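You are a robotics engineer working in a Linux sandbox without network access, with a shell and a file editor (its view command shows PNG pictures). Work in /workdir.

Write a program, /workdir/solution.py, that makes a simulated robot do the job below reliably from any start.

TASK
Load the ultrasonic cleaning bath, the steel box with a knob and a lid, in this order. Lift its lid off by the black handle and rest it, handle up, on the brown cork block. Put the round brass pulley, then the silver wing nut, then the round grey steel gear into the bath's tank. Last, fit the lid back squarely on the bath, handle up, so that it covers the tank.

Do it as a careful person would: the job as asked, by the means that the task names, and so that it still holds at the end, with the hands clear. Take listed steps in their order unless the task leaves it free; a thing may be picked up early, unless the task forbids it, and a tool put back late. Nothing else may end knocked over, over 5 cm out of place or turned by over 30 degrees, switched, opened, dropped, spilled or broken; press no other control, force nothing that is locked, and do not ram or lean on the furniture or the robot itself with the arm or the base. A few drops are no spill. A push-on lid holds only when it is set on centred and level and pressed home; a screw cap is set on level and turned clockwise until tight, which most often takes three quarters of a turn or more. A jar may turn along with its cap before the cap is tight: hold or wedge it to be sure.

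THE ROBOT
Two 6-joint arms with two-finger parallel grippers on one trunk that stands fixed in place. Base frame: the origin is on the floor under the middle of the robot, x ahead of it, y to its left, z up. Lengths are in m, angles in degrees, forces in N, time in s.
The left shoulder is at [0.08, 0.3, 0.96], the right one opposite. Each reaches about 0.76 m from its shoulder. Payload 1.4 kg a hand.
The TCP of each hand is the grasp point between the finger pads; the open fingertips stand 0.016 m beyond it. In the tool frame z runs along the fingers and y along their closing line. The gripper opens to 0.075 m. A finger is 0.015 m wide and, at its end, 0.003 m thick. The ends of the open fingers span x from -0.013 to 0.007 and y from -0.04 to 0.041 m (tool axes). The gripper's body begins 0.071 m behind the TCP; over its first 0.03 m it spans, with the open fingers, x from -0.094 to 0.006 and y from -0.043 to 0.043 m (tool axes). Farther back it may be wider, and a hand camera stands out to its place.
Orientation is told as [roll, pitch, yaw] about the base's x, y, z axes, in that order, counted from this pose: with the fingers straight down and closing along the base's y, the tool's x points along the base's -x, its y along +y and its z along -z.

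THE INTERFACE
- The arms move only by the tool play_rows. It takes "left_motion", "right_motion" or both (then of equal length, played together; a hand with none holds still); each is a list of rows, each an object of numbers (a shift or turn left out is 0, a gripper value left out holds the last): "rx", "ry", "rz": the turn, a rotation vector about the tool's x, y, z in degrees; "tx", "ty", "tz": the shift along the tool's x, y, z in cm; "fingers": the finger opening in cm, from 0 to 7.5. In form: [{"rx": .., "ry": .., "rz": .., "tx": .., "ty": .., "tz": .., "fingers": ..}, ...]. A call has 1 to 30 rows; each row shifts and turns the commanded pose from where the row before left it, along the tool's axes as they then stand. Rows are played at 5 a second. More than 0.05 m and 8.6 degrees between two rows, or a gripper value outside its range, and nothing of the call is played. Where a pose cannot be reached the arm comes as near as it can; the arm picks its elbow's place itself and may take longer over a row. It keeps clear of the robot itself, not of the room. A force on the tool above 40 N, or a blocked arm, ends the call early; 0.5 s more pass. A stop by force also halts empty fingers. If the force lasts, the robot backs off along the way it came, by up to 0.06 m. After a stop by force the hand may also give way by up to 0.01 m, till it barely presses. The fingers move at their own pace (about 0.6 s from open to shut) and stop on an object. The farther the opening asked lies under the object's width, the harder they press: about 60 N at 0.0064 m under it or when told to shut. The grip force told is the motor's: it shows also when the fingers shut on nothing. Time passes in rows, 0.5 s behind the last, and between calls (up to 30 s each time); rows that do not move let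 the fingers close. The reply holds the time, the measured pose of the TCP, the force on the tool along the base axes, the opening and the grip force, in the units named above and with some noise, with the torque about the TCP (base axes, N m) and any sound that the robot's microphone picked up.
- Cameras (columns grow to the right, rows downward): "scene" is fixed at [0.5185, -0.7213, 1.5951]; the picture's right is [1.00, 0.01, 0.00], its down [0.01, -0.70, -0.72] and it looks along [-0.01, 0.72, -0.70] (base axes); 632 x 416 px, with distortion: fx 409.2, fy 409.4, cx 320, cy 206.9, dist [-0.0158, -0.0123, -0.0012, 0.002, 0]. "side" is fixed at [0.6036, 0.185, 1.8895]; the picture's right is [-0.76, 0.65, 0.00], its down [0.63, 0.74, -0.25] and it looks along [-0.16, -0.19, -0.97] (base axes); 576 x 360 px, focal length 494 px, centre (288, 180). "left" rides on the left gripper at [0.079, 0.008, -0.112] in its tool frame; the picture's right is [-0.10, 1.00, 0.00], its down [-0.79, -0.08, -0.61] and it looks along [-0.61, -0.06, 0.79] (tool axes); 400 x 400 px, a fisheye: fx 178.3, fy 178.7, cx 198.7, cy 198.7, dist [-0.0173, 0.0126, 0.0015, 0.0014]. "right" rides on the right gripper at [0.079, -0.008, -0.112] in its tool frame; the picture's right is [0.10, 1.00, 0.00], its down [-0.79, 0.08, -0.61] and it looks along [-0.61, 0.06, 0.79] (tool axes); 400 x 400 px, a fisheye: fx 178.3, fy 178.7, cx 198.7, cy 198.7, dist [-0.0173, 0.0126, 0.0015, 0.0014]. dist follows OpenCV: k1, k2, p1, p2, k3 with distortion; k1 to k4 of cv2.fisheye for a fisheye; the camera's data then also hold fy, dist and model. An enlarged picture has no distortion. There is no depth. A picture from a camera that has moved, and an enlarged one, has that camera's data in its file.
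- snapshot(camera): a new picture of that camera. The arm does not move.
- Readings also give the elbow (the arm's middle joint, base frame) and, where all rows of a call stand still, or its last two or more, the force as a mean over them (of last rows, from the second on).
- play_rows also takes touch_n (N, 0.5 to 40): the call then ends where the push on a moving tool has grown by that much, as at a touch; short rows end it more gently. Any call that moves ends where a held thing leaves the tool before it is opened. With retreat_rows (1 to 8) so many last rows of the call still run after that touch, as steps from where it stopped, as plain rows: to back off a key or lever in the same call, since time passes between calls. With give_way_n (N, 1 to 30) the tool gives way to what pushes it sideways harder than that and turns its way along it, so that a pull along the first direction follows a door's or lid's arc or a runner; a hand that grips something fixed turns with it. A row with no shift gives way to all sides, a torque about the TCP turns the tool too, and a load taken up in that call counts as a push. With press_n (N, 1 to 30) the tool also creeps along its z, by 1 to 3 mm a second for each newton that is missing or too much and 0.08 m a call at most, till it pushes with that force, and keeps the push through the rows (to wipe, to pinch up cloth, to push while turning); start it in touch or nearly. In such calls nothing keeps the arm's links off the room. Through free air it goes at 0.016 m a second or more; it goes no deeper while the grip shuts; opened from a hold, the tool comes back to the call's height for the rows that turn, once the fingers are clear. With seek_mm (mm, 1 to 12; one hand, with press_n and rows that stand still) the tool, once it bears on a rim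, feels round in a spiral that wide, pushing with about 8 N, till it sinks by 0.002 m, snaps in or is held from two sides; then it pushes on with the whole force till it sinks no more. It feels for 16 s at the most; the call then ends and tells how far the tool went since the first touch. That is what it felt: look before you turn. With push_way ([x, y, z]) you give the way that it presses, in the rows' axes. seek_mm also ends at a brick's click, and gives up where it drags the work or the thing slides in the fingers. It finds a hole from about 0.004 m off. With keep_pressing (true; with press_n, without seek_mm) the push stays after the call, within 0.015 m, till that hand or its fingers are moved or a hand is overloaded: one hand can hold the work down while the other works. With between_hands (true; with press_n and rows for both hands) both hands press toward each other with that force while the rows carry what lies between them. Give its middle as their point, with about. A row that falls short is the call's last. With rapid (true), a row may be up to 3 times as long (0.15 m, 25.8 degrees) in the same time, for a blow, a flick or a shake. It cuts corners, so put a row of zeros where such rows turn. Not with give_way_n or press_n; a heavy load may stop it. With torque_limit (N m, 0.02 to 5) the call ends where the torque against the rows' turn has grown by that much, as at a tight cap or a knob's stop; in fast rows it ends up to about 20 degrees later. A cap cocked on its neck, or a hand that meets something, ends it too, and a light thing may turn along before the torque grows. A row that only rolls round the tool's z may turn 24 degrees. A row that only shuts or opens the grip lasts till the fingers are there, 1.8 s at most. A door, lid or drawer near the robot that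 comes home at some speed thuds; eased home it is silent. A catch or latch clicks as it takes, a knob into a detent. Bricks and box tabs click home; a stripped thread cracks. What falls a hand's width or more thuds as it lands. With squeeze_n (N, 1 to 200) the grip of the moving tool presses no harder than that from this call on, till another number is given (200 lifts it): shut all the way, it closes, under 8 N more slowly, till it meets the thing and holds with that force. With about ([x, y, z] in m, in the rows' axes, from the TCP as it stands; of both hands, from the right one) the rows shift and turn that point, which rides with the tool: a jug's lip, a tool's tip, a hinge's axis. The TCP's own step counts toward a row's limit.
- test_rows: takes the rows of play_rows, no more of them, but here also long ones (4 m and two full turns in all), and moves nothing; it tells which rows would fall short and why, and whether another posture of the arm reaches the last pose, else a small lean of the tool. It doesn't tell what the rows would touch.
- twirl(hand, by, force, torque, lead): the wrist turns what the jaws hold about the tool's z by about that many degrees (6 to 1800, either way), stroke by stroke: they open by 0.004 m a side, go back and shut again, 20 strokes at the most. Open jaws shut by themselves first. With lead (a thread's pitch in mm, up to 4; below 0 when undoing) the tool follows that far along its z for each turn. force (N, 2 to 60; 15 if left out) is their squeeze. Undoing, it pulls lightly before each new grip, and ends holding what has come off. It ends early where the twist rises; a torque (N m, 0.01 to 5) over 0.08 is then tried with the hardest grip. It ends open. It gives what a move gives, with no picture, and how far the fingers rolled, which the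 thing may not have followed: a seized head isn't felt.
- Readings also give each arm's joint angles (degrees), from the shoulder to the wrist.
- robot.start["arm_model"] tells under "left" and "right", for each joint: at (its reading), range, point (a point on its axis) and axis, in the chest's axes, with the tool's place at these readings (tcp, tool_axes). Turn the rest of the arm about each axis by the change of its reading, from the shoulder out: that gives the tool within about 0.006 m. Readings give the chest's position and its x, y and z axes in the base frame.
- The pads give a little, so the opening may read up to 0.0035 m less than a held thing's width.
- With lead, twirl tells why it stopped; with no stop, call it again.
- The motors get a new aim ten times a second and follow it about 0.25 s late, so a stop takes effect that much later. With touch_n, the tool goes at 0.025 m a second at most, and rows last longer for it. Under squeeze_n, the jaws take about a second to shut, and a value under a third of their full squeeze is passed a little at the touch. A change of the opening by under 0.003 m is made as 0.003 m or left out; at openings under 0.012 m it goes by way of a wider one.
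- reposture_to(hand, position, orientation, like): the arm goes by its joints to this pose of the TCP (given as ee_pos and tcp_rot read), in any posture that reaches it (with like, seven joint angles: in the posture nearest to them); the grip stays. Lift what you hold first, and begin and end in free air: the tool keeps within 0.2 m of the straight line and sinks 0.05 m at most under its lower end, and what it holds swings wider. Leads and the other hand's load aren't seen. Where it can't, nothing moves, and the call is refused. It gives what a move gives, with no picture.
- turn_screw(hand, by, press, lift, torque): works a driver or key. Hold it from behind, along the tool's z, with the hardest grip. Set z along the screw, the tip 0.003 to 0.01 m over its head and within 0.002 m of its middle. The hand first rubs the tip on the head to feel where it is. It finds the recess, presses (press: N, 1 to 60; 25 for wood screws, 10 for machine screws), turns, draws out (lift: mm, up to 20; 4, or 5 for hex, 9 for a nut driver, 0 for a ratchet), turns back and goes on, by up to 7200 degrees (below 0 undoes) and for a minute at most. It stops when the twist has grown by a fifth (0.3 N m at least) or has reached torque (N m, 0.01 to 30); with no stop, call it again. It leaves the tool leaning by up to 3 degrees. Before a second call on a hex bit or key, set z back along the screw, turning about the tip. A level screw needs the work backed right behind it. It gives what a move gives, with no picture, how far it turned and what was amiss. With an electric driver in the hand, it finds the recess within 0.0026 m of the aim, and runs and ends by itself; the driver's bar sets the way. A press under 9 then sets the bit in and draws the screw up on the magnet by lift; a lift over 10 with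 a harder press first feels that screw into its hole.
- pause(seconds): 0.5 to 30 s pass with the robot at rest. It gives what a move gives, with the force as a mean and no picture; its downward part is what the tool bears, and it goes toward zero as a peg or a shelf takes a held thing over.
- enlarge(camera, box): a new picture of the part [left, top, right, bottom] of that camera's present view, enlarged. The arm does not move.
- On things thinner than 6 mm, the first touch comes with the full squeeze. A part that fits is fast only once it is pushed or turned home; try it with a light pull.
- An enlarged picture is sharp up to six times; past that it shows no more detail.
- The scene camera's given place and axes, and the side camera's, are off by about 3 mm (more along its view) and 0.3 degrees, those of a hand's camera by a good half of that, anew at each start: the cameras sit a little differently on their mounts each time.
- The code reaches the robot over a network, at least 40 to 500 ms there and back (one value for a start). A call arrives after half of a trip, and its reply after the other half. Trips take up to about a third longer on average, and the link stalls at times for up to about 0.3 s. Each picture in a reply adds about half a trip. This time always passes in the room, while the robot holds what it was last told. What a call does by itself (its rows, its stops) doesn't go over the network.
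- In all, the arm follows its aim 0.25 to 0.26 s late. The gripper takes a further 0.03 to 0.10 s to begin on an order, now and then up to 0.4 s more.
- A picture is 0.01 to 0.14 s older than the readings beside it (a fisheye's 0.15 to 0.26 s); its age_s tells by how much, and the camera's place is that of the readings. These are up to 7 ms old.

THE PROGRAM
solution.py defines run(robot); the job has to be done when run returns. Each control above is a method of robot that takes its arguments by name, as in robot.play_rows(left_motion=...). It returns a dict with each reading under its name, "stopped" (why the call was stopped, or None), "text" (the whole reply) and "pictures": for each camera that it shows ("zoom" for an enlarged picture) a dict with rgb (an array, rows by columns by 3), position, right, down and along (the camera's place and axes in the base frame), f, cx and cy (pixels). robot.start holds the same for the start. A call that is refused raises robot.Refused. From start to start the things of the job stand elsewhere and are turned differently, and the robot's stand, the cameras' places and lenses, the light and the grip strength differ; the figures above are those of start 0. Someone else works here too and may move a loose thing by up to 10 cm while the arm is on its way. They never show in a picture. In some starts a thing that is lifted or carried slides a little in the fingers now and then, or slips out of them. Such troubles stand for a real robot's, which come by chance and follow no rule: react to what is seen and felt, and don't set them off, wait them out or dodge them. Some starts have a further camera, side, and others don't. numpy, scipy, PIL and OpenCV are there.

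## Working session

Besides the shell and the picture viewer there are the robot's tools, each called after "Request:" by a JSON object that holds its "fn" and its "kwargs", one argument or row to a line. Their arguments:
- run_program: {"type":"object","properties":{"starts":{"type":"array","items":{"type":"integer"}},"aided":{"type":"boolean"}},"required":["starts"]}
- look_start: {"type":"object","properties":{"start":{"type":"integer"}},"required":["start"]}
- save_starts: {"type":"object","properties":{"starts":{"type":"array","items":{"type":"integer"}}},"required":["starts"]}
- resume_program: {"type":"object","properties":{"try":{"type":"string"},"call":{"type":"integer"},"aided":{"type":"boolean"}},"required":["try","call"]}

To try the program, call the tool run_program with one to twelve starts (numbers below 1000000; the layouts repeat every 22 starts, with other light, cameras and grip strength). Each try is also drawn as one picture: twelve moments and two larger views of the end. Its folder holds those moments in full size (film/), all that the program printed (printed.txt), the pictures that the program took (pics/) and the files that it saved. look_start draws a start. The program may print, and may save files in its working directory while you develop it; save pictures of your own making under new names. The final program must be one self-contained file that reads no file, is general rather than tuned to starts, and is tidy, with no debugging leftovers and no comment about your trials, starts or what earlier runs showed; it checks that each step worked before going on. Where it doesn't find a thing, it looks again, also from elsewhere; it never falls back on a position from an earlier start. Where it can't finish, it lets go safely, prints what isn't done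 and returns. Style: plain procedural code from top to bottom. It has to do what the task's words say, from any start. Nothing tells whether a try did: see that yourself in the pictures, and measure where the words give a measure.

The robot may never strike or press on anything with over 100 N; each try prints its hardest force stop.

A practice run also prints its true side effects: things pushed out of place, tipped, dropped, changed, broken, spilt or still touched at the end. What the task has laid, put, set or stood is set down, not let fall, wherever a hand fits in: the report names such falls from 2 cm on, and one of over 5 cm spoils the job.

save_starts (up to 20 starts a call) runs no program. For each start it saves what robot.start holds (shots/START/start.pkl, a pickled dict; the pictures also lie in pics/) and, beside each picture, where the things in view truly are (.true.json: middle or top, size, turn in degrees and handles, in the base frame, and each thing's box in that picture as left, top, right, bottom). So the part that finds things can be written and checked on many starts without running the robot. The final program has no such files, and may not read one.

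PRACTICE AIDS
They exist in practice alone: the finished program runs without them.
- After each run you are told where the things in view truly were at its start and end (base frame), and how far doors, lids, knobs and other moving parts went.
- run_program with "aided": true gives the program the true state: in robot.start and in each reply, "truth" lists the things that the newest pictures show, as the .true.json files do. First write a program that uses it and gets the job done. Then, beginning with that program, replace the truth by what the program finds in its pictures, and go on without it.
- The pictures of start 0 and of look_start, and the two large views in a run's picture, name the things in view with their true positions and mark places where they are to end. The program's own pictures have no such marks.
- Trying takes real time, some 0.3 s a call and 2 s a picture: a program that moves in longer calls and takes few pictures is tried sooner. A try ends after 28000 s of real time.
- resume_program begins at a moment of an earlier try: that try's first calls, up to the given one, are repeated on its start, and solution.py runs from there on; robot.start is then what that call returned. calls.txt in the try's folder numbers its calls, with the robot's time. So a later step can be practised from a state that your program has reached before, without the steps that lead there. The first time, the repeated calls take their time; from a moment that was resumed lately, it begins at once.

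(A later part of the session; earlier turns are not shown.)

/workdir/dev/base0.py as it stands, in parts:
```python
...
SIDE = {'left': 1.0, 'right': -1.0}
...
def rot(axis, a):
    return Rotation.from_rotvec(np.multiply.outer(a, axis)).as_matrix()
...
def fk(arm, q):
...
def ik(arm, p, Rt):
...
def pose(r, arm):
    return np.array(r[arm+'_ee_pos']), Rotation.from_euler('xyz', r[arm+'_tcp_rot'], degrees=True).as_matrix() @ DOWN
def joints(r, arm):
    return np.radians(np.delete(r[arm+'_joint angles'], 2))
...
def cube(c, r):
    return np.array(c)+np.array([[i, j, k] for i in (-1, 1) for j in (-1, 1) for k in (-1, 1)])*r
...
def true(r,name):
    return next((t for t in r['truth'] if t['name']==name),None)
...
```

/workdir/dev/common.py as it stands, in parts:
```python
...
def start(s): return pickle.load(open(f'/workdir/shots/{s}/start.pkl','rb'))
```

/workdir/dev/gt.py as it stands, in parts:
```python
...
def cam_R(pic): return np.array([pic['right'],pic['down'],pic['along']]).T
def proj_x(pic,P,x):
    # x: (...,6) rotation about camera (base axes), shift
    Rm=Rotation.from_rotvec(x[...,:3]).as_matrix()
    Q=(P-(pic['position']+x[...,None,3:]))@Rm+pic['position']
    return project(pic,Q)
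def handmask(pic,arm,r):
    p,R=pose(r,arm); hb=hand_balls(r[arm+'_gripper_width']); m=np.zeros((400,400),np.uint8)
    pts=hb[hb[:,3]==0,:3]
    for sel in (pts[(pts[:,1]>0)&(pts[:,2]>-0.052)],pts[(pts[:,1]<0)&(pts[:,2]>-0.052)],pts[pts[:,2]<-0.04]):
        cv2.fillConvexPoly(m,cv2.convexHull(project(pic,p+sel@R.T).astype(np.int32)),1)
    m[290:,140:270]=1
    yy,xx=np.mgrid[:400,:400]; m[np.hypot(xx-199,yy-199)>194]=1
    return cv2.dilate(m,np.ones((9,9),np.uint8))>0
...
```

View /workdir/dev/o_007_start1.jpg

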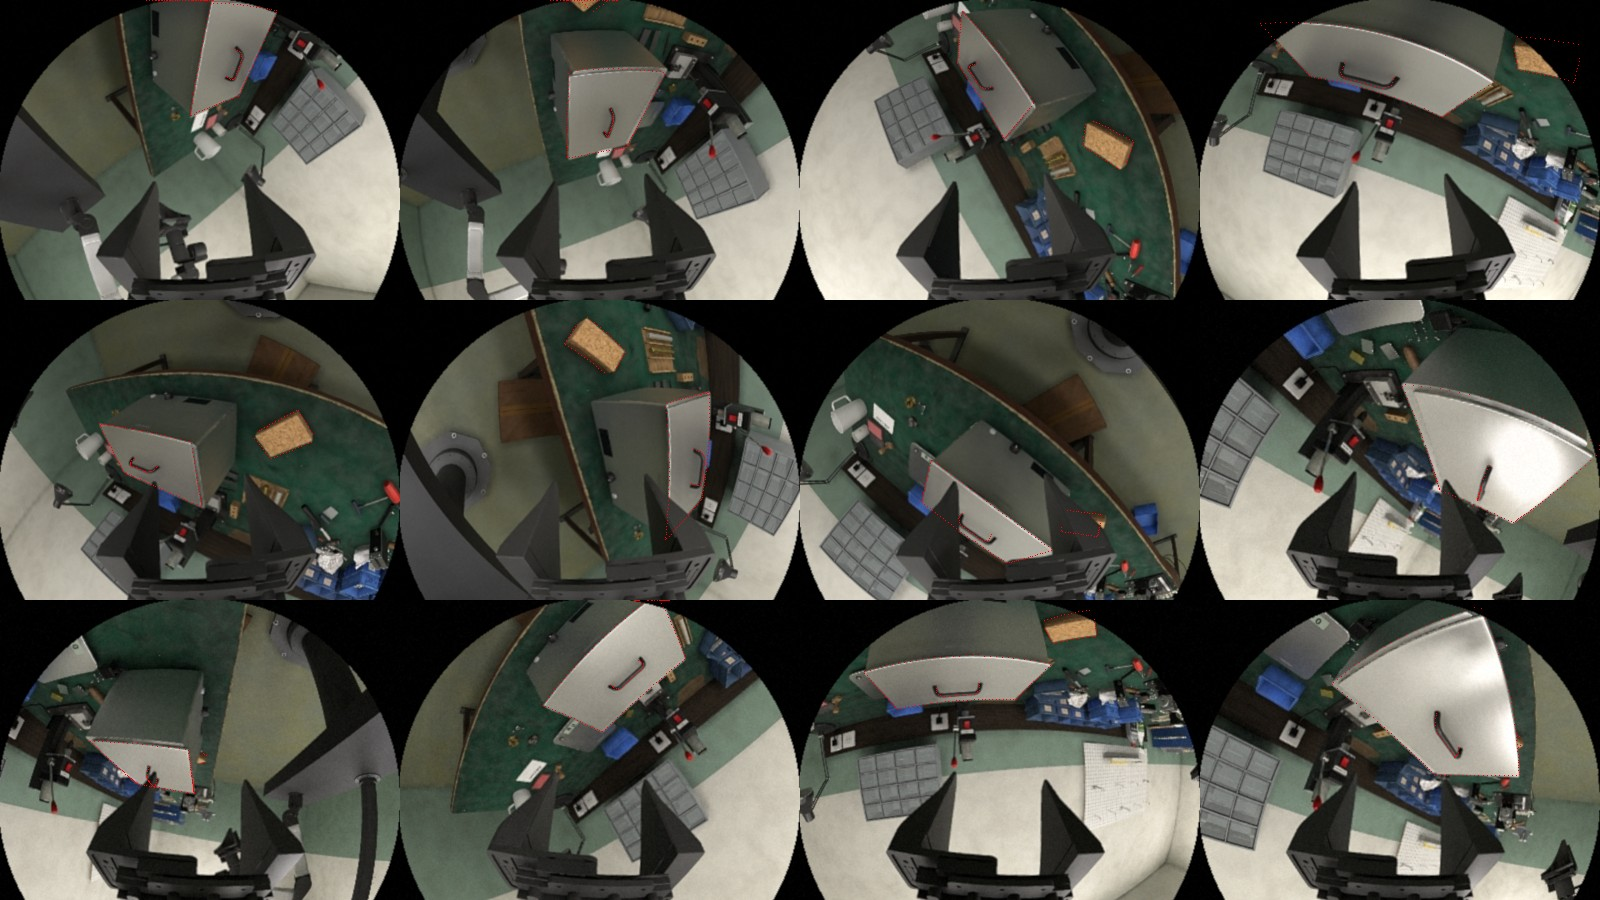

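```bash
cd /workdir; cat > dev/err.py <<'E'
import sys; sys.path.insert(0,'/workdir/dev')
from base0 import *
np.set_printoptions(linewidth=200,suppress=True)
for run in sys.argv[1:]:
    print(run)
    for arm,x,s,pic,r,cmd in pickle.load(open(f'/workdir/dev/gt_{run}.pkl','rb')):
        p,R=pose(r,arm); Rm=Rotation.from_rotvec(x[:3]).as_matrix()
        pt=pic['position']+x[3:]+Rm@(p-pic['position']); Rt=Rm@R
        q=joints(r,arm); qt,ok=ik(arm,pt,Rt); qc,_=ik(arm,*cmd)
        print(arm[0],'%3d'%s,'dp',((pt-p)*1000).round().astype(int),'dR',np.degrees(x[:3]).round(1),'dq',np.degrees(qt-q).round(1),'q',np.degrees(q).round().astype(int))
E
python3 dev/err.py 007_start1 007_start3
```

```text
007_start1
l  50 dp [ 1  3 18] dR [ 2.4 -1.  -0.1] dq [ 0.5  2.1 -6.4  5.5  1.7 -1.6] q [ 48 -22 103  43  89 -39]
l  64 dp [-1 -1  1] dR [ 3.8 -1.3 -2.3] dq [ 2.5 -0.1 -0.5  0.2  3.4 -2. ] q [ 14 -14 106  57  91  45]
l  44 dp [13 -9  8] dR [ 3.8  1.5 -0.5] dq [  2.4   9.5 -16.7   9.6   4.   -0.3] q [ 11  10  62  76  57 -60]
l  81 dp [ 1 -6 -1] dR [ 4.1 -1.7 -1.3] dq [ 3.3  1.  -1.3  0.5  4.8 -1. ] q [21 -8 94 58 87 50]
l  65 dp [ 2  1 -2] dR [ 3.5 -1.  -0.8] dq [ 0.9  0.4 -1.2  0.9  2.  -3.1] q [-11 -25 125  24  52  60]
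l  49 dp [0 0 7] dR [ 2.6 -1.1 -1.7] dq [ 0.6  3.1 -7.2  5.   1.1 -2.6] q [ 50  25  48  64 100   2]
l  60 dp [-3 -4 -2] dR [ 4.1 -1.4 -0.3] dq [ 2.2  0.2  0.4 -0.8  3.6 -3. ] q [ 32  -5 106  17 112  44]
l  59 dp [ 6 -9  0] dR [ 3.7  0.6 -1. ] dq [ 2.8  1.9 -3.8  3.1  3.8 -2.1] q [-11 -12 115  28  51  85]
l  64 dp [ 0  1 -4] dR [ 3.2 -1.8 -2.5] dq [ 1.1 -0.2 -0.1 -0.3  2.6 -2.6] q [-3 15 74 74 56 10]
l  45 dp [-4  1  3] dR [ 3.3 -0.6 -1.4] dq [ 0.7  0.4 -1.4  1.5  0.9 -3. ] q [ 52  32  52  41 126  10]
l  54 dp [  1 -10   5] dR [ 4.1 -2.6 -1.6] dq [ 2.8  2.9 -2.3  1.   4.5 -0.8] q [ 55  -6 118  43 117 -45]
l  47 dp [ 3  0 17] dR [ 1.8  0.3 -2.6] dq [ -0.3   4.3 -10.5   7.9  -0.2  -3.1] q [ 48  18  64  76  88 -50]
l  13 dp [-11   0   5] dR [ 2.1 -2.1 -2.4] dq [ 2.  -1.3  0.   1.2  2.5 -1.6] q [44 11 85 58 92 84]
l  65 dp [ 4 -5  2] dR [ 3.1 -1.8 -1.8] dq [ 1.5  2.2 -2.2  0.7  3.1 -1.6] q [ 54  -2 101  61 119  61]
r  46 dp [  5   8 -26] dR [-1.6  6.5 -0.4] dq [ 0.7  7.3 -9.5  8.6  0.4  1.3] q [ 19  26  70  30  72 -48]
r  53 dp [  5 -10 -17] dR [-3.2  4.2 -0.7] dq [-1.3  3.7 -4.9  6.5 -0.5 -0.4] q [39 25 64 35 78  1]
r  42 dp [  1   2 -12] dR [-0.8  4.5  0.3] dq [ 0.6  4.  -3.3  3.5  0.6  0.3] q [  3   9  84  70  49 -80]
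r  58 dp [  9  -9 -10] dR [-3.8  4.4 -1.3] dq [-2.5  4.1 -5.1  6.9 -1.3 -0.3] q [ 48 -14 102  35  84 -50]
r  50 dp [ 6 -6 -7] dR [-2.9  5.  -0.4] dq [ -1.6   8.  -12.8  10.3  -1.2  -0.7] q [ 37  11  56  76 115  83]
r  40 dp [ -3 -10  -8] dR [-2.9  3.1 -0.9] dq [-1.   1.8 -1.1  3.5  0.3 -0.4] q [ 38 -18 116  43 104  22]
r  78 dp [  7 -10 -17] dR [-3.5  2.  -0.7] dq [-1.6  1.2 -0.   2.3 -0.6 -0.9] q [ 56   3  85  30 124  31]
r  62 dp [-2 -5  1] dR [-3.2  5.  -0.5] dq [-0.3  5.5 -8.3  8.8  0.8 -0.1] q [ 26   2  80  71 100  64]
r  60 dp [  6  -3 -18] dR [-2.6  5.8 -0.6] dq [ -0.7  10.  -16.1  12.4  -0.3   0.2] q [ 28  30  51  51  84 -23]
r  67 dp [ 11   4 -18] dR [-0.6  5.8 -0.4] dq [ 0.8  5.  -3.6  4.1  1.   0.8] q [  3  -7 102  37  60  95]
r  53 dp [ 15  -4 -34] dR [-0.7  7.1 -0.2] dq [-2.4  6.9 -6.7  6.2 -3.7  0.6] q [ 31  19  54  57  84 -94]
r  46 dp [  3  -5 -11] dR [-3.3  5.6 -0.1] dq [ -0.5  12.6 -21.8  16.3   0.3  -0.9] q [ 27  40  36  77  45 -50]
r  50 dp [  7  -4 -18] dR [-1.1  6.6 -0.3] dq [ -0.6   7.  -10.1   9.8  -0.4  -0. ] q [12 26 63 38 54  0]
r  55 dp [  9 -12 -17] dR [-3.2  2.9 -0.5] dq [-2.5  2.2 -1.   3.  -1.4 -1.3] q [ 46  -7 112  20  96  52]
007_start3
l  37 dp [-7  4 -8] dR [-0.3  6.4  3. ] dq [-0.7  2.9 -2.6  4.8 -0.1  2.7] q [  5  20  72  66  62 -22]
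l  53 dp [ -2  -5 -12] dR [1.1 7.  3.2] dq [ 1.3  4.2 -4.4  5.9  2.3  4.1] q [11  3 94 45 71 26]
l  47 dp [  4   8 -14] dR [3.9 5.1 2.7] dq [-1.4  6.4 -7.4  7.8 -0.1  1.6] q [ 45  15  64  71 108  -6]
l  30 dp [ 12   0 -16] dR [ 3.4 10.9  2.4] dq [ -1.5  10.  -12.1  12.2  -1.1   2.7] q [ 31 -14  96  46  69 -75]
l  51 dp [  6   1 -19] dR [-0.4  8.6  0.5] dq [-0.8  6.  -5.8  7.4 -1.3  1.4] q [10  3 92 32 60 25]
l  56 dp [ 12  14 -16] dR [2.3 5.  0.7] dq [-3.7  3.2 -2.7  3.2 -3.2 -2.3] q [ 47   6  79  64 131  98]
l  51 dp [ 14   9 -26] dR [2.7 7.3 0.6] dq [ -2.8  14.3 -24.   17.   -3.4   0.3] q [ 42  30  38  66 103  88]
l  22 dp [  4  12 -17] dR [1.5 6.  2. ] dq [-2.2  3.  -0.8  3.8 -0.9  0.3] q [24  5 92 52 59 56]
l  66 dp [ 12  13 -18] dR [3.8 4.7 1.5] dq [-3.   4.4 -4.8  6.  -2.3 -0.4] q [ 57  21  53  70 123  16]
l  28 dp [ -5   3 -23] dR [3.5 5.8 1.8] dq [1.  1.4 0.  4.  2.7 1.7] q [ 21  -6  81  59  43 -93]
l  39 dp [10 -4 -4] dR [1.9 9.8 2.2] dq [  0.4   9.3 -13.7  12.6   0.6   3.1] q [11 18 74 69 56 74]
l  32 dp [ 22   9 -21] dR [4.2 6.5 0.9] dq [ -4.1   7.  -11.1  11.9  -4.7   1.7] q [ 63  18  60  42 130 -37]
l  59 dp [ 16  21 -10] dR [4.4 2.9 1.9] dq [-3.4  1.6 -0.9  3.5 -1.  -1.6] q [ 68  32  60  78 129 -78]
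l  51 dp [ 6 15 -9] dR [5.6 5.  2.2] dq [-2.3  5.6 -6.4  8.1 -0.5  0. ] q [ 53  14  78  72 101 -61]
r  48 dp [  0  17 -23] dR [ 0.6  4.5 -1.5] dq [ 2.4  0.6  2.6 -1.5  2.8  3.9] q [-10  30  60  43  41 -68]
r  59 dp [ 5 -8 -7] dR [-2.   3.6 -1. ] dq [-1.6  1.6 -3.1  5.6 -1.   0.5] q [ 41 -11 117   6  89 -53]
r  56 dp [ 13   8 -18] dR [-0.5  5.1 -0.2] dq [  0.6  10.7 -15.7   9.8   0.3   0.9] q [ 11  24  49  56  71 -18]
r  69 dp [  6  -2 -12] dR [-0.1  3.  -0.3] dq [-0.2  3.2 -0.8  0.7  0.2  0. ] q [ -1 -26 121  37  48 -36]
r  54 dp [13 -1 -4] dR [-2.   5.2 -0.7] dq [-1.8  5.  -9.5 10.6 -2.5  1.9] q [ 50  11  90  22 132 -74]
r  69 dp [ 6  1 -5] dR [-1.7  3.3 -0.7] dq [  0.1   6.8 -10.3   7.1   0.8   0.4] q [20 19 50 78 97 26]
r  79 dp [ 6 -4 -9] dR [-2.   2.1 -1.6] dq [-0.6  2.3 -1.9  2.5  1.   0.4] q [34 -2 84 56 96 67]
r  55 dp [ 13  -9 -15] dR [ 0.1  6.2 -0.4] dq [ -3.   11.9 -19.2  12.9  -3.9  -0.4] q [ 30  26  44  72  75 -76]
r  59 dp [ 5 -5 -5] dR [-1.6  1.7 -0.9] dq [ -0.8   6.5 -11.1   6.9   0.3  -0. ] q [ 38  40  33  83 119   3]
r  51 dp [19 -3 -7] dR [-1.9  4.4 -0.8] dq [ -2.9  16.5 -30.   18.1  -2.6   0.4] q [ 46  14  44  61 113 -16]
r  54 dp [  5  -6 -12] dR [-1.9  1.9 -0.8] dq [-0.9  1.4 -1.   2.3 -0.   0.1] q [ 48  12  89  14 112 -13]
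r  37 dp [ 6 -1 -5] dR [-1.3  4.  -1.4] dq [-0.5  4.8 -6.8  6.7  0.1  1.3] q [ 28  -2  88  49 118  85]
r  72 dp [ 7 -4 -4] dR [-1.1  3.6 -0.5] dq [-1.2  5.2 -7.7  6.1 -0.9 -0.2] q [ 25   6  67  62 110 -15]
r  47 dp [ 5 -3 -6] dR [-0.4  5.3 -0.7] dq [-0.6  5.4 -7.6  7.4 -0.1  0.3] q [ 8  5 86 45 86 55]
```

```bash
cd /workdir; cat > dev/err2.py <<'E'
import sys; sys.path.insert(0,'/workdir/dev')
from base0 import *
from scipy.optimize import least_squares
np.set_printoptions(linewidth=200,suppress=True)
data={}
for run in sys.argv[1:]:
    for arm,x,s,pic,r,cmd in pickle.load(open(f'/workdir/dev/gt_{run}.pkl','rb')):
        if s<36: continue
        p,R=pose(r,arm); Rm=Rotation.from_rotvec(x[:3]).as_matrix()
        pt=pic['position']+x[3:]+Rm@(p-pic['position']); Rt=Rm@R
        data.setdefault((run,arm),[]).append((ik(arm,p,R)[0],pt,Rt))
def torque(arm,q):
    def U(q):
        p,R,(sh,el,wr,kn,Rw)=fk(arm,q)
        return 9.81*(1.2*(sh+el)[...,2]/2+1.0*(el+wr)[...,2]/2+0.45*(wr+kn)[...,2]/2+0.4*kn[...,2]+0.7*(p+R@[-0.044,0,-0.085])[...,2])
    return np.stack([-(U(q+1e-4*e)-U(q))/1e-4 for e in np.eye(6)],-1)
blocks={'off':6,'grav':5,'baseR':3,'baseT':3,'toolR':3,'toolT':3,'tcpR':3,'gain':6,'sign':5}
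def model(arm,q,names,v,tq):
    P={k:np.zeros(n) for k,n in blocks.items()}; i=0
    for k in names: P[k]=v[i:i+blocks[k]]; i+=blocks[k]
    qq=q+P['off']+np.r_[0,P['grav']]*tq/[1,5,5,1.5,1,1]+P['gain']*(q-np.radians([0,27,93,60,90,0]))+np.r_[0,P['sign']]*np.tanh(tq/0.05)
    p,R,_=fk(arm,qq); o=np.array([0.06,0.3*SIDE[arm],0.92]); B=Rotation.from_rotvec(P['baseR']).as_matrix()
    p=o+(p-o)@B.T+P['baseT']*0.2; R=B@R
    p=p+R@P['toolT']*0.2; R=Rotation.from_rotvec(P['tcpR']).as_matrix()@R@Rotation.from_rotvec(P['toolR']).as_matrix()
    return p,R
for names in (['off'],['off','grav'],['baseR','baseT'],['tcpR','baseT'],['tcpR','baseT','grav'],['off','baseR'],['off','grav','baseR'],['off','grav','baseR','baseT'],['off','grav','tcpR'],['off','grav','gain'],['off','grav','toolR','toolT'],['off','grav','tcpR','baseT'],['grav','baseR','baseT']):
    print(names); out=[]
    for (run,arm),D in data.items():
        q=np.array([d[0] for d in D]); pt=np.array([d[1] for d in D]); Rt=np.array([d[2] for d in D]); tq=torque(arm,q)
        def res(v):
            p,R=model(arm,q,names,v,tq)
            return np.r_[((p-pt)/0.004).ravel(),(Rotation.from_matrix(R@np.swapaxes(Rt,1,2)).as_rotvec()/0.012).ravel(),v/0.1]
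        s=least_squares(res,np.zeros(sum(blocks[k] for k in names)),loss='soft_l1'); r=res(s.x); n=len(q)*3
        out.append('%.1fmm %.2fd'%(np.sqrt(np.mean(r[:n]**2))*4,np.degrees(np.sqrt(np.mean(r[n:2*n]**2))*0.012)))
        if names in (['off','grav','baseR','baseT'],['tcpR','baseT','grav']): print('      ',run,arm,np.degrees(s.x).round(1))
    print('   ',out)
E
python3 dev/err2.py 007_start1 007_start3 007_start4
```

```text
['off']
    ['4.7mm 0.93d', '6.0mm 0.80d', '5.8mm 0.91d', '6.6mm 0.94d', '4.7mm 1.05d', '4.8mm 0.80d']
['off', 'grav']
    ['4.6mm 0.94d', '6.0mm 0.77d', '5.6mm 0.92d', '6.6mm 0.90d', '4.5mm 1.06d', '4.8mm 0.78d']
['baseR', 'baseT']
    ['7.5mm 0.88d', '5.7mm 1.08d', '6.6mm 1.67d', '5.4mm 0.95d', '4.6mm 1.00d', '4.1mm 1.03d']
['tcpR', 'baseT']
    ['5.2mm 0.88d', '6.4mm 1.09d', '7.1mm 1.66d', '5.8mm 0.95d', '4.6mm 1.01d', '5.3mm 1.02d']
['tcpR', 'baseT', 'grav']
       007_start1 left [ 3.5 -1.1 -1.4  0.8 -1.1 -0.4 -0.3 -0.5  1.3  0.5  0. ]
       007_start1 right [-0.4  1.4 -0.5  2.9 -0.9  3.9  0.7  2.4  0.7 -0.8  0. ]
       007_start3 left [-0.6  1.4  1.9  4.6  0.8  4.6  0.6  3.5  2.3 -0.5  0. ]
       007_start3 right [-0.1  1.7 -0.8  2.5 -0.6  1.4  0.7  0.5  1.5 -1.3  0. ]
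       007_start4 left [ 0.5 -1.   0.2  0.9 -0.6  3.4  0.4  1.2 -1.2  0.7  0. ]
       007_start4 right [ 0.8  1.7 -0.9  1.  -0.1  4.2  1.   1.6 -0.4 -0.1  0. ]
    ['5.2mm 0.88d', '4.8mm 0.75d', '4.5mm 1.03d', '5.1mm 0.78d', '3.8mm 1.03d', '3.7mm 0.85d']
['off', 'baseR']
    ['4.8mm 0.87d', '5.3mm 0.75d', '4.7mm 0.89d', '5.7mm 0.86d', '4.6mm 1.07d', '4.7mm 0.78d']
['off', 'grav', 'baseR']
    ['4.8mm 0.86d', '5.1mm 0.75d', '3.3mm 0.96d', '5.4mm 0.81d', '4.4mm 1.08d', '4.6mm 0.76d']
['off', 'grav', 'baseR', 'baseT']
       007_start1 left [ 0.7 -0.5 -0.6 -0.3  2.4 -2.1 -0.1  0.1  1.5 -0.8 -0.   0.9  0.8 -0.7  0.4  0.1  1.3]
       007_start1 right [ 0.4 -1.   2.5  2.8  1.5  0.5  0.8 -0.3  0.9  0.4  0.   1.   0.5  0.4  5.2  1.1  2.4]
       007_start3 left [ 0.  -1.3  1.7  5.1 -0.6  2.9  0.5 -0.2  0.5  0.9 -0.   0.8  0.4 -0.   7.3  0.2  1.2]
       007_start3 right [ 0.1 -1.5  2.1 -0.5  1.3  0.2  0.9 -0.5  2.5 -1.1 -0.   0.6  2.   0.1  2.   1.2  4. ]
       007_start4 left [ 0.2  1.3  1.1 -2.3  1.4 -0.6  0.5  0.1  0.3  0.   0.  -0.6 -0.5 -0.2 -0.2 -0.1  3.5]
       007_start4 right [-0.  -0.2  4.5  0.  -0.4  1.6  1.  -2.1  0.4  0.4  0.   0.   0.3 -0.   1.7 -0.2  5.2]
    ['4.7mm 0.85d', '3.9mm 0.64d', '2.7mm 0.71d', '4.1mm 0.78d', '3.7mm 1.02d', '3.4mm 0.72d']
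['off', 'grav', 'tcpR']
    ['4.6mm 0.81d', '5.5mm 0.70d', '4.8mm 0.76d', '5.7mm 0.77d', '4.2mm 1.02d', '4.3mm 0.72d']
['off', 'grav', 'gain']
    ['4.5mm 0.87d', '5.0mm 0.75d', '3.3mm 1.06d', '5.4mm 0.87d', '4.3mm 0.99d', '4.4mm 0.77d']
['off', 'grav', 'toolR', 'toolT']
    ['4.4mm 0.87d', '5.7mm 0.72d', '2.9mm 0.89d', '6.3mm 0.88d', '4.0mm 0.84d', '4.8mm 0.73d']
['off', 'grav', 'tcpR', 'baseT']
    ['4.6mm 0.81d', '4.1mm 0.64d', '2.4mm 0.68d', '4.4mm 0.79d', '3.8mm 1.01d', '3.5mm 0.71d']
['grav', 'baseR', 'baseT']
    ['7.2mm 0.92d', '4.7mm 0.78d', '5.0mm 1.07d', '5.0mm 0.77d', '4.0mm 1.01d', '4.0mm 0.86d']
```

```bash
cd /workdir; cat > dev/pnp.py <<'E'
import sys; sys.path.insert(0,'/workdir/dev')
from base0 import *
from gt import proj_x
from scipy.optimize import least_squares
np.set_printoptions(linewidth=200,suppress=True)
def pnp(pic,things,verbose=False):
    h,w=pic['rgb'].shape[:2]; L=[]
    for t in things:
        if 'box' not in t: continue
        b=np.array(t['box'],float)
        if b[0]<1 or b[1]<1 or b[2]>w-2 or b[3]>h-2: continue
        if 'size' in t and t.get('tilt',0)<6:
            P=np.array(t['centre'])+cube([0,0,0],np.array(t['size'])/2)@rot(Z,np.radians(t['yaw'])).T
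            exact=t['name'] in('sanding block','ultrasonic bath','sheet offcut','job card','digital scale')
            if t['name']=='bath lid': continue
            if not exact and max(t['size'])>0.05: continue
        elif t['name'] in('ultrasonic bath power button','ultrasonic bath timer knob','digital scale tare button'): P=np.array([t['centre']]); exact=False
        else: continue
        L.append((t['name'],P,b,exact))
    def res(x,v=False):
        out=[]
        for n,P,b,exact in L:
            uv=proj_x(pic,P,x[None])[0]; e=np.r_[uv.min(0),uv.max(0)]-b
            if v: print('    ',n,e.round(1))
            out+=list(e/1.5) if exact else list((e[:2]+e[2:])/2)
        return np.r_[out,x[:3]/0.2,x[3:]/0.05]
    s=least_squares(res,np.zeros(6),loss='soft_l1',f_scale=0.7)
    if verbose: res(s.x,True)
    cov=np.linalg.inv(s.jac.T@s.jac)*0.4**2
    return s.x,cov,len(L)
if __name__=='__main__':
    from common import *
    for s,c in((0,'scene'),(0,'right'),(3,'side'),(3,'left'),(3,'right')):
        x,cov,n=pnp(start(s)['pictures'][c],json.load(open(f'/workdir/shots/{s}/pics/000_{c}.true.json'))['things'],True)
        print(s,c,np.degrees(x[:3]).round(2),(x[3:]*1000).round(1),'sd',np.degrees(np.sqrt(np.diag(cov))[:3]).round(2),(np.sqrt(np.diag(cov))[3:]*1000).round(1))
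E
python3 dev/pnp.py
```

```text
     brass pulley [-1.9 -4.1  2.1  2.8]
     wing nut [-1.7 -2.   1.6  4.1]
     steel gear [-1.3 -3.   0.5  1.4]
     ultrasonic bath [-0.4 -1.1  0.   2.4]
     ultrasonic bath timer knob [ 3.7  5.1 -3.3 -4.9]
     bath plug [ 2.5 -1.6  0.2  2.6]
     digital scale tare button [ 3.9  4.  -4.1 -4. ]
     sheet offcut [-1.6 -0.6  0.2  0.3]
0 scene [-0.22  0.04 -0.18] [-0.8  6.5 -1.9] sd [0.23 0.28 0.14] [4.5 2.5 4.5]
     sanding block [-0.3  0.9  8.  -0. ]
     brass pulley [-2.6 -3.3  3.   3.1]
     wing nut [-5.7 -4.2  6.6  6.5]
     steel gear [-2.1 -3.9  1.6  3.9]
     ultrasonic bath [-1.1  5.4 -1.6  0.2]
     ultrasonic bath power button [ 2.4  2.4 -4.6 -5.6]
     ultrasonic bath timer knob [ 8.   5.6 -5.  -9.4]
0 right [-2.28  3.75  1.54] [ 3.6 21.8 20.5] sd [0.29 0.85 0.3 ] [3.5 2.5 4.7]
     sanding block [-0.3 -0.1  0.7 -0.1]
     brass pulley [-1.8 -2.2  1.7  1.9]
     ultrasonic bath [-0.1 -1.2 -0.1  0.5]
     bath plug [-0.5  3.7  0.8  0.3]
     digital scale tare button [ 3.2  3.4 -2.8 -3.6]
     sheet offcut [-0.8 -0.4  0.   0.1]
3 side [-0.32  0.12  0.01] [-1.5  7.9 -1.3] sd [0.28 0.45 0.1 ] [11.6  7.4  2.8]
     sanding block [ 0.1 -0.7 -0.3  1. ]
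     ultrasonic bath power button [ 2.3  2.4 -2.7 -3.6]
     ultrasonic bath timer knob [ 5.8  7.  -5.2 -6. ]
3 left [-1.03 -7.86  4.4 ] [-46.2  -8.  -29.1] sd [0.57 2.06 0.41] [6.2 2.3 9.3]
     brass pulley [-10.4  -3.6   5.7   2.3]
     wing nut [-1.1 -6.   2.8  1.5]
     steel gear [-4.  -2.1  3.9  5.4]
     ultrasonic bath power button [ 3.6  3.8 -5.4 -3.2]
     ultrasonic bath timer knob [ 7.6  7.6 -7.4 -7.4]
     bath plug [-0.7 -4.9  9.7  5.2]
3 right [-3.05  1.99 -1.46] [0.6 9.3 9.2] sd [0.67 0.4  0.64] [2.4 4.9 2.1]
```

```bash
cd /workdir; cat > dev/ba.py <<'E'
import sys; sys.path.insert(0,'/workdir/dev')
from base0 import *
from gt import proj_x,cam_R,handmask
import itertools, scipy.sparse as sp, scipy.sparse.linalg as spl
np.set_printoptions(linewidth=200,suppress=True)
def rays(pic,uv):
    x=(uv[:,0]-pic['cx'])/pic['f']; y=(uv[:,1]-pic['cy'])/pic['fy']; r=np.hypot(x,y)+1e-12; k=pic['dist']; t=r.copy()
    for _ in range(8): t=r/(1+k[0]*t**2+k[1]*t**4+k[2]*t**6+k[3]*t**8)
    return np.c_[np.sin(t)*x/r,np.sin(t)*y/r,np.cos(t)]
def run(name):
    V=pickle.load(open(f'/workdir/dev/gt_{name}.pkl','rb')); sift=cv2.SIFT_create(contrastThreshold=0.015,enable_precise_upscale=True); F=[]
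    for arm,x,s,pic,r,cmd in V:
        g=cv2.cvtColor(pic['rgb'],cv2.COLOR_RGB2GRAY); g=(255*(g/255.)**0.7).astype(np.uint8)
        m=~(cv2.dilate(handmask(pic,arm,r).astype(np.uint8),np.ones((7,7),np.uint8))>0)
        k,d=sift.detectAndCompute(g,m.astype(np.uint8)); d=np.sqrt(d/d.sum(1,keepdims=True))
        F.append((rays(pic,np.array([a.pt for a in k])),d))
    R=np.array([Rotation.from_rotvec(v[1][:3]).as_matrix()@cam_R(v[3]) for v in V]); C=np.array([v[3]['position']+v[1][3:] for v in V])
    R0,C0=R.copy(),C.copy(); M=[]
    for i,j in itertools.combinations(range(len(V)),2):
        Sm=F[i][1]@F[j][1].T; a=Sm.argmax(1); b=Sm.argmax(0); top=np.sort(Sm,1)[:,-2:]; d=np.sqrt(np.maximum(2-2*top,1e-9))
        for u in np.nonzero((b[a]==np.arange(len(a)))&(d[:,1]<0.8*d[:,0]))[0]: M.append((i,j,*F[i][0][u],*F[j][0][a[u]]))
    M=np.array(M); I,J=M[:,0].astype(int),M[:,1].astype(int); n=len(V)
    def epi(R,C):
        a=np.einsum('nij,nj->ni',R[I],M[:,2:5]); b=np.einsum('nij,nj->ni',R[J],M[:,5:8]); t=C[J]-C[I]
        return (np.cross(a,b)*t).sum(1)/np.sqrt((np.cross(t,a)**2).sum(1)+(np.cross(t,b)**2).sum(1))
    for sc in [0.03]*3+[0.015]*3+[0.008]*4+[0.004]*5+[0.003]*8:
        e=epi(R,C); Jm=np.zeros((len(M),6*n))
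        for v in range(n):
            for k in range(6):
                R2,C2=R.copy(),C.copy()
                if k<3: R2[v]=rot(np.eye(3)[k],1e-5)@R[v]
                else: C2[v,k-3]+=1e-5
                Jm[:,6*v+k]=(epi(R2,C2)-e)/1e-5
        w=1/(1+(e/sc)**2)**2/(sc*1.0)**2
        pe=np.c_[Rotation.from_matrix(R@np.swapaxes(R0,1,2)).as_rotvec(),C-C0].ravel(); ps=np.tile([0.015]*3+[0.005]*3,n); pw=1/ps**2/(1+(pe/ps/2)**2)
        H=Jm.T@(Jm*w[:,None])+np.diag(pw); d=-np.linalg.solve(H,Jm.T@(w*e)+pw*pe).reshape(n,6)
        R=Rotation.from_rotvec(d[:,:3]).as_matrix()@R; C=C+d[:,3:]
    inl=np.abs(e)<0.005; cnt=np.bincount(np.r_[I[inl],J[inl]],minlength=n); sd=np.sqrt(np.diag(np.linalg.inv(H))).reshape(n,6)
    print(name,len(M),inl.sum(),np.median(np.abs(e[inl])),cnt,(sd[:,3:].max(1)*1000).round(1))
    out=[(v[0],np.r_[Rotation.from_matrix(R[i]@cam_R(v[3]).T).as_rotvec(),C[i]-v[3]['position']],cnt[i]/4,*v[3:]) for i,v in enumerate(V)]
    pickle.dump(out,open(f'/workdir/dev/gt_{name}b.pkl','wb'))
for a in sys.argv[1:]: run(a)
E
time python3 dev/ba.py 007_start1 007_start3 007_start4;  python3 dev/err2.py 007_start1b 007_start3b 007_start4b
```

```text
007_start1 14379 9163 0.0009153464014724485 [ 682 1024  316 1198  889  627  895  668  550  648  671  527  965  854  335  697  204  592  619  630  974  529  494  523  264  361  539 1051] [1.5 1.5 2.1 1.3 1.6 1.2 1.2 1.6 1.9 1.1 1.5 1.3 1.2 1.4 1.9 1.2 2.3 1.4 1.3 1.5 1.2 1.3 1.4 1.4 2.1 1.4 1.6 1.2]
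007_start3 12878 7616 0.0011038344152794325 [241 616 527 355 651 563 774 590 635 253 372 504 416 418 189 427 561 270 551 880 834 398 790 804 661 619 845 488] [2.4 1.7 1.5 1.9 1.6 1.1 1.2 1.4 1.3 1.9 1.4 1.3 1.2 1.5 2.9 1.4 1.8 2.1 1.3 1.3 1.2 1.6 1.2 1.3 1.2 1.2 1.7 1.4]
007_start4 10821 6436 0.0009952653628500616 [396 500 613 430 293 323 367 501 319 124 636 557 325 441 481 689 575 537 603 368 544 220 717 596 445 489 423 360] [1.3 1.3 1.3 1.7 1.7 1.4 1.2 1.3 1.9 2.7 1.3 1.3 1.9 1.6 1.6 1.3 1.4 1.2 1.5 1.6 1.4 2.1 1.2 1.4 1.3 1.4 1.3 1.9]
['off']
    ['1.7mm 0.28d', '3.9mm 0.40d', '5.2mm 0.50d', '4.6mm 0.40d', '2.4mm 0.20d', '2.9mm 0.26d']
['off', 'grav']
    ['1.6mm 0.23d', '3.7mm 0.42d', '4.6mm 0.48d', '4.5mm 0.41d', '2.2mm 0.20d', '2.7mm 0.25d']
['baseR', 'baseT']
    ['4.9mm 0.79d', '3.6mm 0.77d', '6.5mm 1.54d', '3.2mm 0.56d', '2.4mm 0.32d', '3.0mm 0.64d']
['tcpR', 'baseT']
    ['2.4mm 0.75d', '4.0mm 0.76d', '6.4mm 1.52d', '3.3mm 0.56d', '2.6mm 0.32d', '3.1mm 0.63d']
['tcpR', 'baseT', 'grav']
       007_start1b left [ 2.9 -1.6 -1.4  0.8 -0.6  0.7  0.  -0.   1.   2.   0. ]
       007_start1b right [-0.6  1.7 -0.5  2.7 -0.9  3.2  0.5  2.4  0.2 -0.6  0. ]
       007_start3b left [-0.6  2.6  1.9  4.9  0.6  4.3  0.3  4.   1.9 -1.8  0. ]
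       007_start3b right [-0.1  1.7 -0.7  2.8 -0.1  0.1  0.2  0.5  1.6 -1.   0. ]
       007_start4b left [ 0.7 -0.6  0.3  1.1 -0.8  2.2  0.3  0.5 -0.3  1.   0. ]
       007_start4b right [ 0.7  1.8 -1.   2.  -0.1  2.6  0.4  1.6 -0.  -0.2  0. ]
    ['2.3mm 0.74d', '2.6mm 0.33d', '3.6mm 0.67d', '2.7mm 0.38d', '2.0mm 0.32d', '1.8mm 0.38d']
['off', 'baseR']
    ['1.5mm 0.20d', '3.3mm 0.28d', '4.0mm 0.37d', '3.4mm 0.29d', '2.4mm 0.19d', '2.5mm 0.16d']
['off', 'grav', 'baseR']
    ['1.4mm 0.17d', '2.8mm 0.33d', '2.8mm 0.41d', '2.8mm 0.32d', '2.2mm 0.20d', '2.2mm 0.20d']
['off', 'grav', 'baseR', 'baseT']
       007_start1b left [ 0.3 -0.2 -1.2  0.1  2.3 -2.9  0.3  0.6  0.4  0.3  0.   0.2  0.7 -0.3 -0.6 -1.   1.3]
       007_start1b right [ 0.2  0.4 -0.1  3.8  0.9  0.4  0.2  0.2  0.3  0.4 -0.   0.4  0.8  0.2  3.8  0.2  1.8]
       007_start3b left [-0.   0.3 -0.1  6.1 -0.7  2.9  0.1 -0.   0.4  0.  -0.   0.8  0.9  0.   6.1  0.4  1.3]
       007_start3b right [ 0.4 -0.8  0.5  1.9  1.3  1.   0.3 -0.2  1.   0.   0.   0.3  1.4  0.4  3.3  0.1  1.6]
       007_start4b left [ 0.2  1.5 -1.5 -0.5  1.3 -0.2  0.2  0.9 -0.1  0.6  0.  -0.1  0.1 -0.2 -0.3  0.1  2.7]
       007_start4b right [-0.1  0.4 -0.4  2.  -0.4  1.6  0.2  0.6  0.   0.4  0.  -0.3  0.7 -0.1  2.3 -0.1  2.6]
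    ['1.0mm 0.15d', '1.7mm 0.15d', '1.1mm 0.15d', '1.7mm 0.17d', '1.5mm 0.18d', '1.2mm 0.10d']
['off', 'grav', 'tcpR']
    ['1.4mm 0.14d', '3.0mm 0.21d', '4.0mm 0.26d', '3.6mm 0.22d', '1.8mm 0.22d', '1.9mm 0.18d']
['off', 'grav', 'gain']
    ['1.3mm 0.23d', '2.8mm 0.44d', '2.5mm 0.57d', '3.3mm 0.40d', '1.8mm 0.21d', '2.1mm 0.27d']
['off', 'grav', 'toolR', 'toolT']
    ['1.3mm 0.18d', '3.5mm 0.35d', '2.9mm 0.49d', '4.1mm 0.32d', '1.6mm 0.15d', '2.1mm 0.24d']
['off', 'grav', 'tcpR', 'baseT']
    ['1.2mm 0.15d', '1.8mm 0.14d', '1.3mm 0.16d', '2.2mm 0.16d', '1.5mm 0.18d', '1.1mm 0.11d']
['grav', 'baseR', 'baseT']
    ['4.7mm 0.77d', '2.6mm 0.37d', '4.7mm 0.71d', '2.3mm 0.40d', '2.3mm 0.32d', '2.6mm 0.40d']
real	0m33.995s
user	0m44.785s
sys	0m0.403s
```

```bash
cd /workdir; cat > dev/err3.py <<'E'
import sys; sys.path.insert(0,'/workdir/dev')
exec(open('/workdir/dev/err2.py').read().split('for names in (')[0])
home=np.radians([[0,27,93,60,90,0]])
for names in (['off','baseT'],['off','grav','baseT'],['off','sign','baseT'],['off','baseR','baseT'],['off','baseR','baseT','toolR'],['off','gain','baseT'],['off','baseR','baseT','toolR','toolT'],['off','baseR','baseT','toolR','toolT','grav'],['off','baseR','baseT','toolR','toolT','sign']):
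    print(names); out=[]
    for (run,arm),D in data.items():
        q=np.array([d[0] for d in D]); pt=np.array([d[1] for d in D]); Rt=np.array([d[2] for d in D]); tq=torque(arm,q)
        def res(v):
            p,R=model(arm,q,names,v,tq)
            return np.r_[((p-pt)/0.001).ravel(),(Rotation.from_matrix(R@np.swapaxes(Rt,1,2)).as_rotvec()/0.002).ravel(),v/0.05]
        s=least_squares(res,np.zeros(sum(blocks[k] for k in names)),loss='soft_l1'); r=res(s.x); n=len(q)*3
        out.append('%.1fmm %.2fd'%(np.sqrt(np.mean(r[:n]**2)),np.degrees(np.sqrt(np.mean(r[n:2*n]**2))*0.002)))
        if names in (['off','grav','baseT'],['off','baseR','baseT'],['off','baseR','baseT','toolR','toolT','grav']):
            p,R=model(arm,home,names,s.x,torque(arm,home)); p0,R0,_=fk(arm,home)
            print('      ',run[4:],arm[0],np.degrees(s.x).round(1),'home',((p-p0)[0]*1000).round())
    print('   ',out)
E
python3 dev/err3.py 007_start1b 007_start3b 007_start4b
```

```text
['off', 'baseT']
    ['1.3mm 0.25d', '2.0mm 0.20d', '1.2mm 0.28d', '2.4mm 0.27d', '1.7mm 0.19d', '1.2mm 0.23d']
['off', 'grav', 'baseT']
       start1b l [ 0.6  0.3 -1.8  0.5  2.2 -2.9  0.3  1.   0.3  1.3 -0.  -0.1 -1.1  0.9] home [1. 1. 3.]
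       start1b r [ 0.4  0.7 -0.1  4.4  0.4  0.9  0.2 -0.2  0.2  0.5 -0.   4.6 -0.6  0.9] home [-2. -0.  2.]
       start3b l [-0.1  0.8  0.3  6.7 -0.7  2.8  0.1 -0.5  0.4  1.3 -0.   7.  -0.5  0.3] home [-4. -5.  3.]
       start3b r [ 0.9 -0.4  1.8  2.1  0.8  1.6  0.3 -0.8  0.9  1.3 -0.   4.9 -0.7  1.2] home [3. 1. 2.]
       start4b l [ 0.4  1.8 -1.  -0.4  1.1 -0.2 -0.   0.5 -0.2  0.6 -0.  -0.2  0.3  2.8] home [1. 2. 1.]
       start4b r [-0.2  0.5 -0.1  2.  -0.4  1.6  0.3  0.5  0.3  1.3  0.   3.   0.3  2.3] home [-2.  2.  2.]
    ['1.1mm 0.20d', '1.9mm 0.21d', '1.3mm 0.19d', '2.3mm 0.24d', '1.6mm 0.18d', '1.2mm 0.14d']
['off', 'sign', 'baseT']
    ['1.3mm 0.21d', '2.0mm 0.20d', '1.3mm 0.20d', '2.4mm 0.24d', '1.6mm 0.18d', '1.2mm 0.17d']
['off', 'baseR', 'baseT']
       start1b l [ 0.3  0.3 -0.9  0.4  2.3 -3.1  0.2  0.8 -0.3 -0.9 -1.   1.2] home [-1.  2.  2.]
       start1b r [ 0.3  1.  -0.4  4.3  1.   0.6  0.4  0.7  0.3  3.7 -0.3  1.4] home [-5. -0.  1.]
       start3b l [-0.1  0.4 -0.6  6.6 -0.7  2.9  0.8  1.   0.1  6.   0.3  1. ] home [-4. -2.  4.]
       start3b r [ 0.4  0.   0.2  2.5  1.2  1.1  0.1  1.1  0.4  3.3 -0.2  1.7] home [-1.  1.  1.]
       start4b l [ 0.2  1.7 -0.4 -0.6  1.3 -0.4 -0.1  0.2 -0.2 -0.5  0.1  2.7] home [ 0.  2. -1.]
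       start4b r [-0.1  0.6  0.1  1.9 -0.4  1.6 -0.4  0.9 -0.1  1.9 -0.3  2.8] home [-3. -0.  2.]
    ['1.2mm 0.16d', '1.9mm 0.15d', '1.1mm 0.16d', '1.9mm 0.18d', '1.7mm 0.17d', '1.2mm 0.12d']
['off', 'baseR', 'baseT', 'toolR']
    ['1.2mm 0.11d', '1.8mm 0.13d', '1.0mm 0.16d', '1.8mm 0.14d', '1.7mm 0.13d', '1.1mm 0.11d']
['off', 'gain', 'baseT']
    ['1.0mm 0.19d', '1.7mm 0.20d', '1.1mm 0.19d', '2.1mm 0.21d', '1.4mm 0.18d', '1.2mm 0.13d']
['off', 'baseR', 'baseT', 'toolR', 'toolT']
    ['0.6mm 0.11d', '1.3mm 0.13d', '1.0mm 0.16d', '1.8mm 0.14d', '1.2mm 0.13d', '0.8mm 0.12d']
['off', 'baseR', 'baseT', 'toolR', 'toolT', 'grav']
       start1b l [ 0.3  0.1 -0.5 -0.2  2.2 -1.5  0.1  0.7 -0.3 -0.4 -0.9  1.8 -0.2 -0.2  1.5  0.5  0.3 -0.3  0.2  0.1  0.4  0.3  0. ] home [-1.  2.  2.]
       start1b r [ 0.3  0.2 -0.4  4.4  1.1  0.2  0.5  0.8  0.3  4.9  0.9  0.9 -0.  -0.2  0.2  0.6 -0.  -0.8  0.2  0.2  0.5  0.7  0. ] home [-3.  4.  3.]
       start3b l [-0.1  0.5 -1.1  6.4 -0.7  1.5  0.8  0.9  0.1  5.9  0.5  1.3 -0.   0.1 -1.4  0.2 -0.5  0.3  0.   0.4  0.3  0.2  0. ] home [-4. -2.  4.]
       start3b r [ 0.4 -0.5  0.4  2.1  1.4  0.4  0.4  1.2  0.4  3.3  0.5  1.4 -0.2 -0.2  0.4 -0.1  0.1 -0.1  0.2 -0.2  1.   0.4  0. ] home [ 1.  3. -0.]
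       start4b l [ 0.2  1.1  0.2 -0.9  1.1 -0.1 -0.1  0.1 -0.2  0.3 -0.4  2.2 -0.2 -0.2  0.2 -0.8 -0.1 -0.4  0.2  0.1  0.4  0.4  0. ] home [ 4. -1. -0.]
       start4b r [-0.1  0.4 -0.4  1.9 -0.3  0.8 -0.2  0.7 -0.1  1.9 -0.4  2.5 -0.  -0.   0.7 -0.5  0.5  0.4  0.2  0.4  0.4  0.4  0. ] home [-1.  1.  0.]
    ['0.6mm 0.09d', '1.3mm 0.09d', '1.0mm 0.15d', '1.7mm 0.12d', '1.2mm 0.12d', '0.7mm 0.08d']
['off', 'baseR', 'baseT', 'toolR', 'toolT', 'sign']
    ['0.6mm 0.11d', '1.3mm 0.12d', '1.0mm 0.16d', '1.8mm 0.13d', '1.2mm 0.12d', '0.8mm 0.11d']
```

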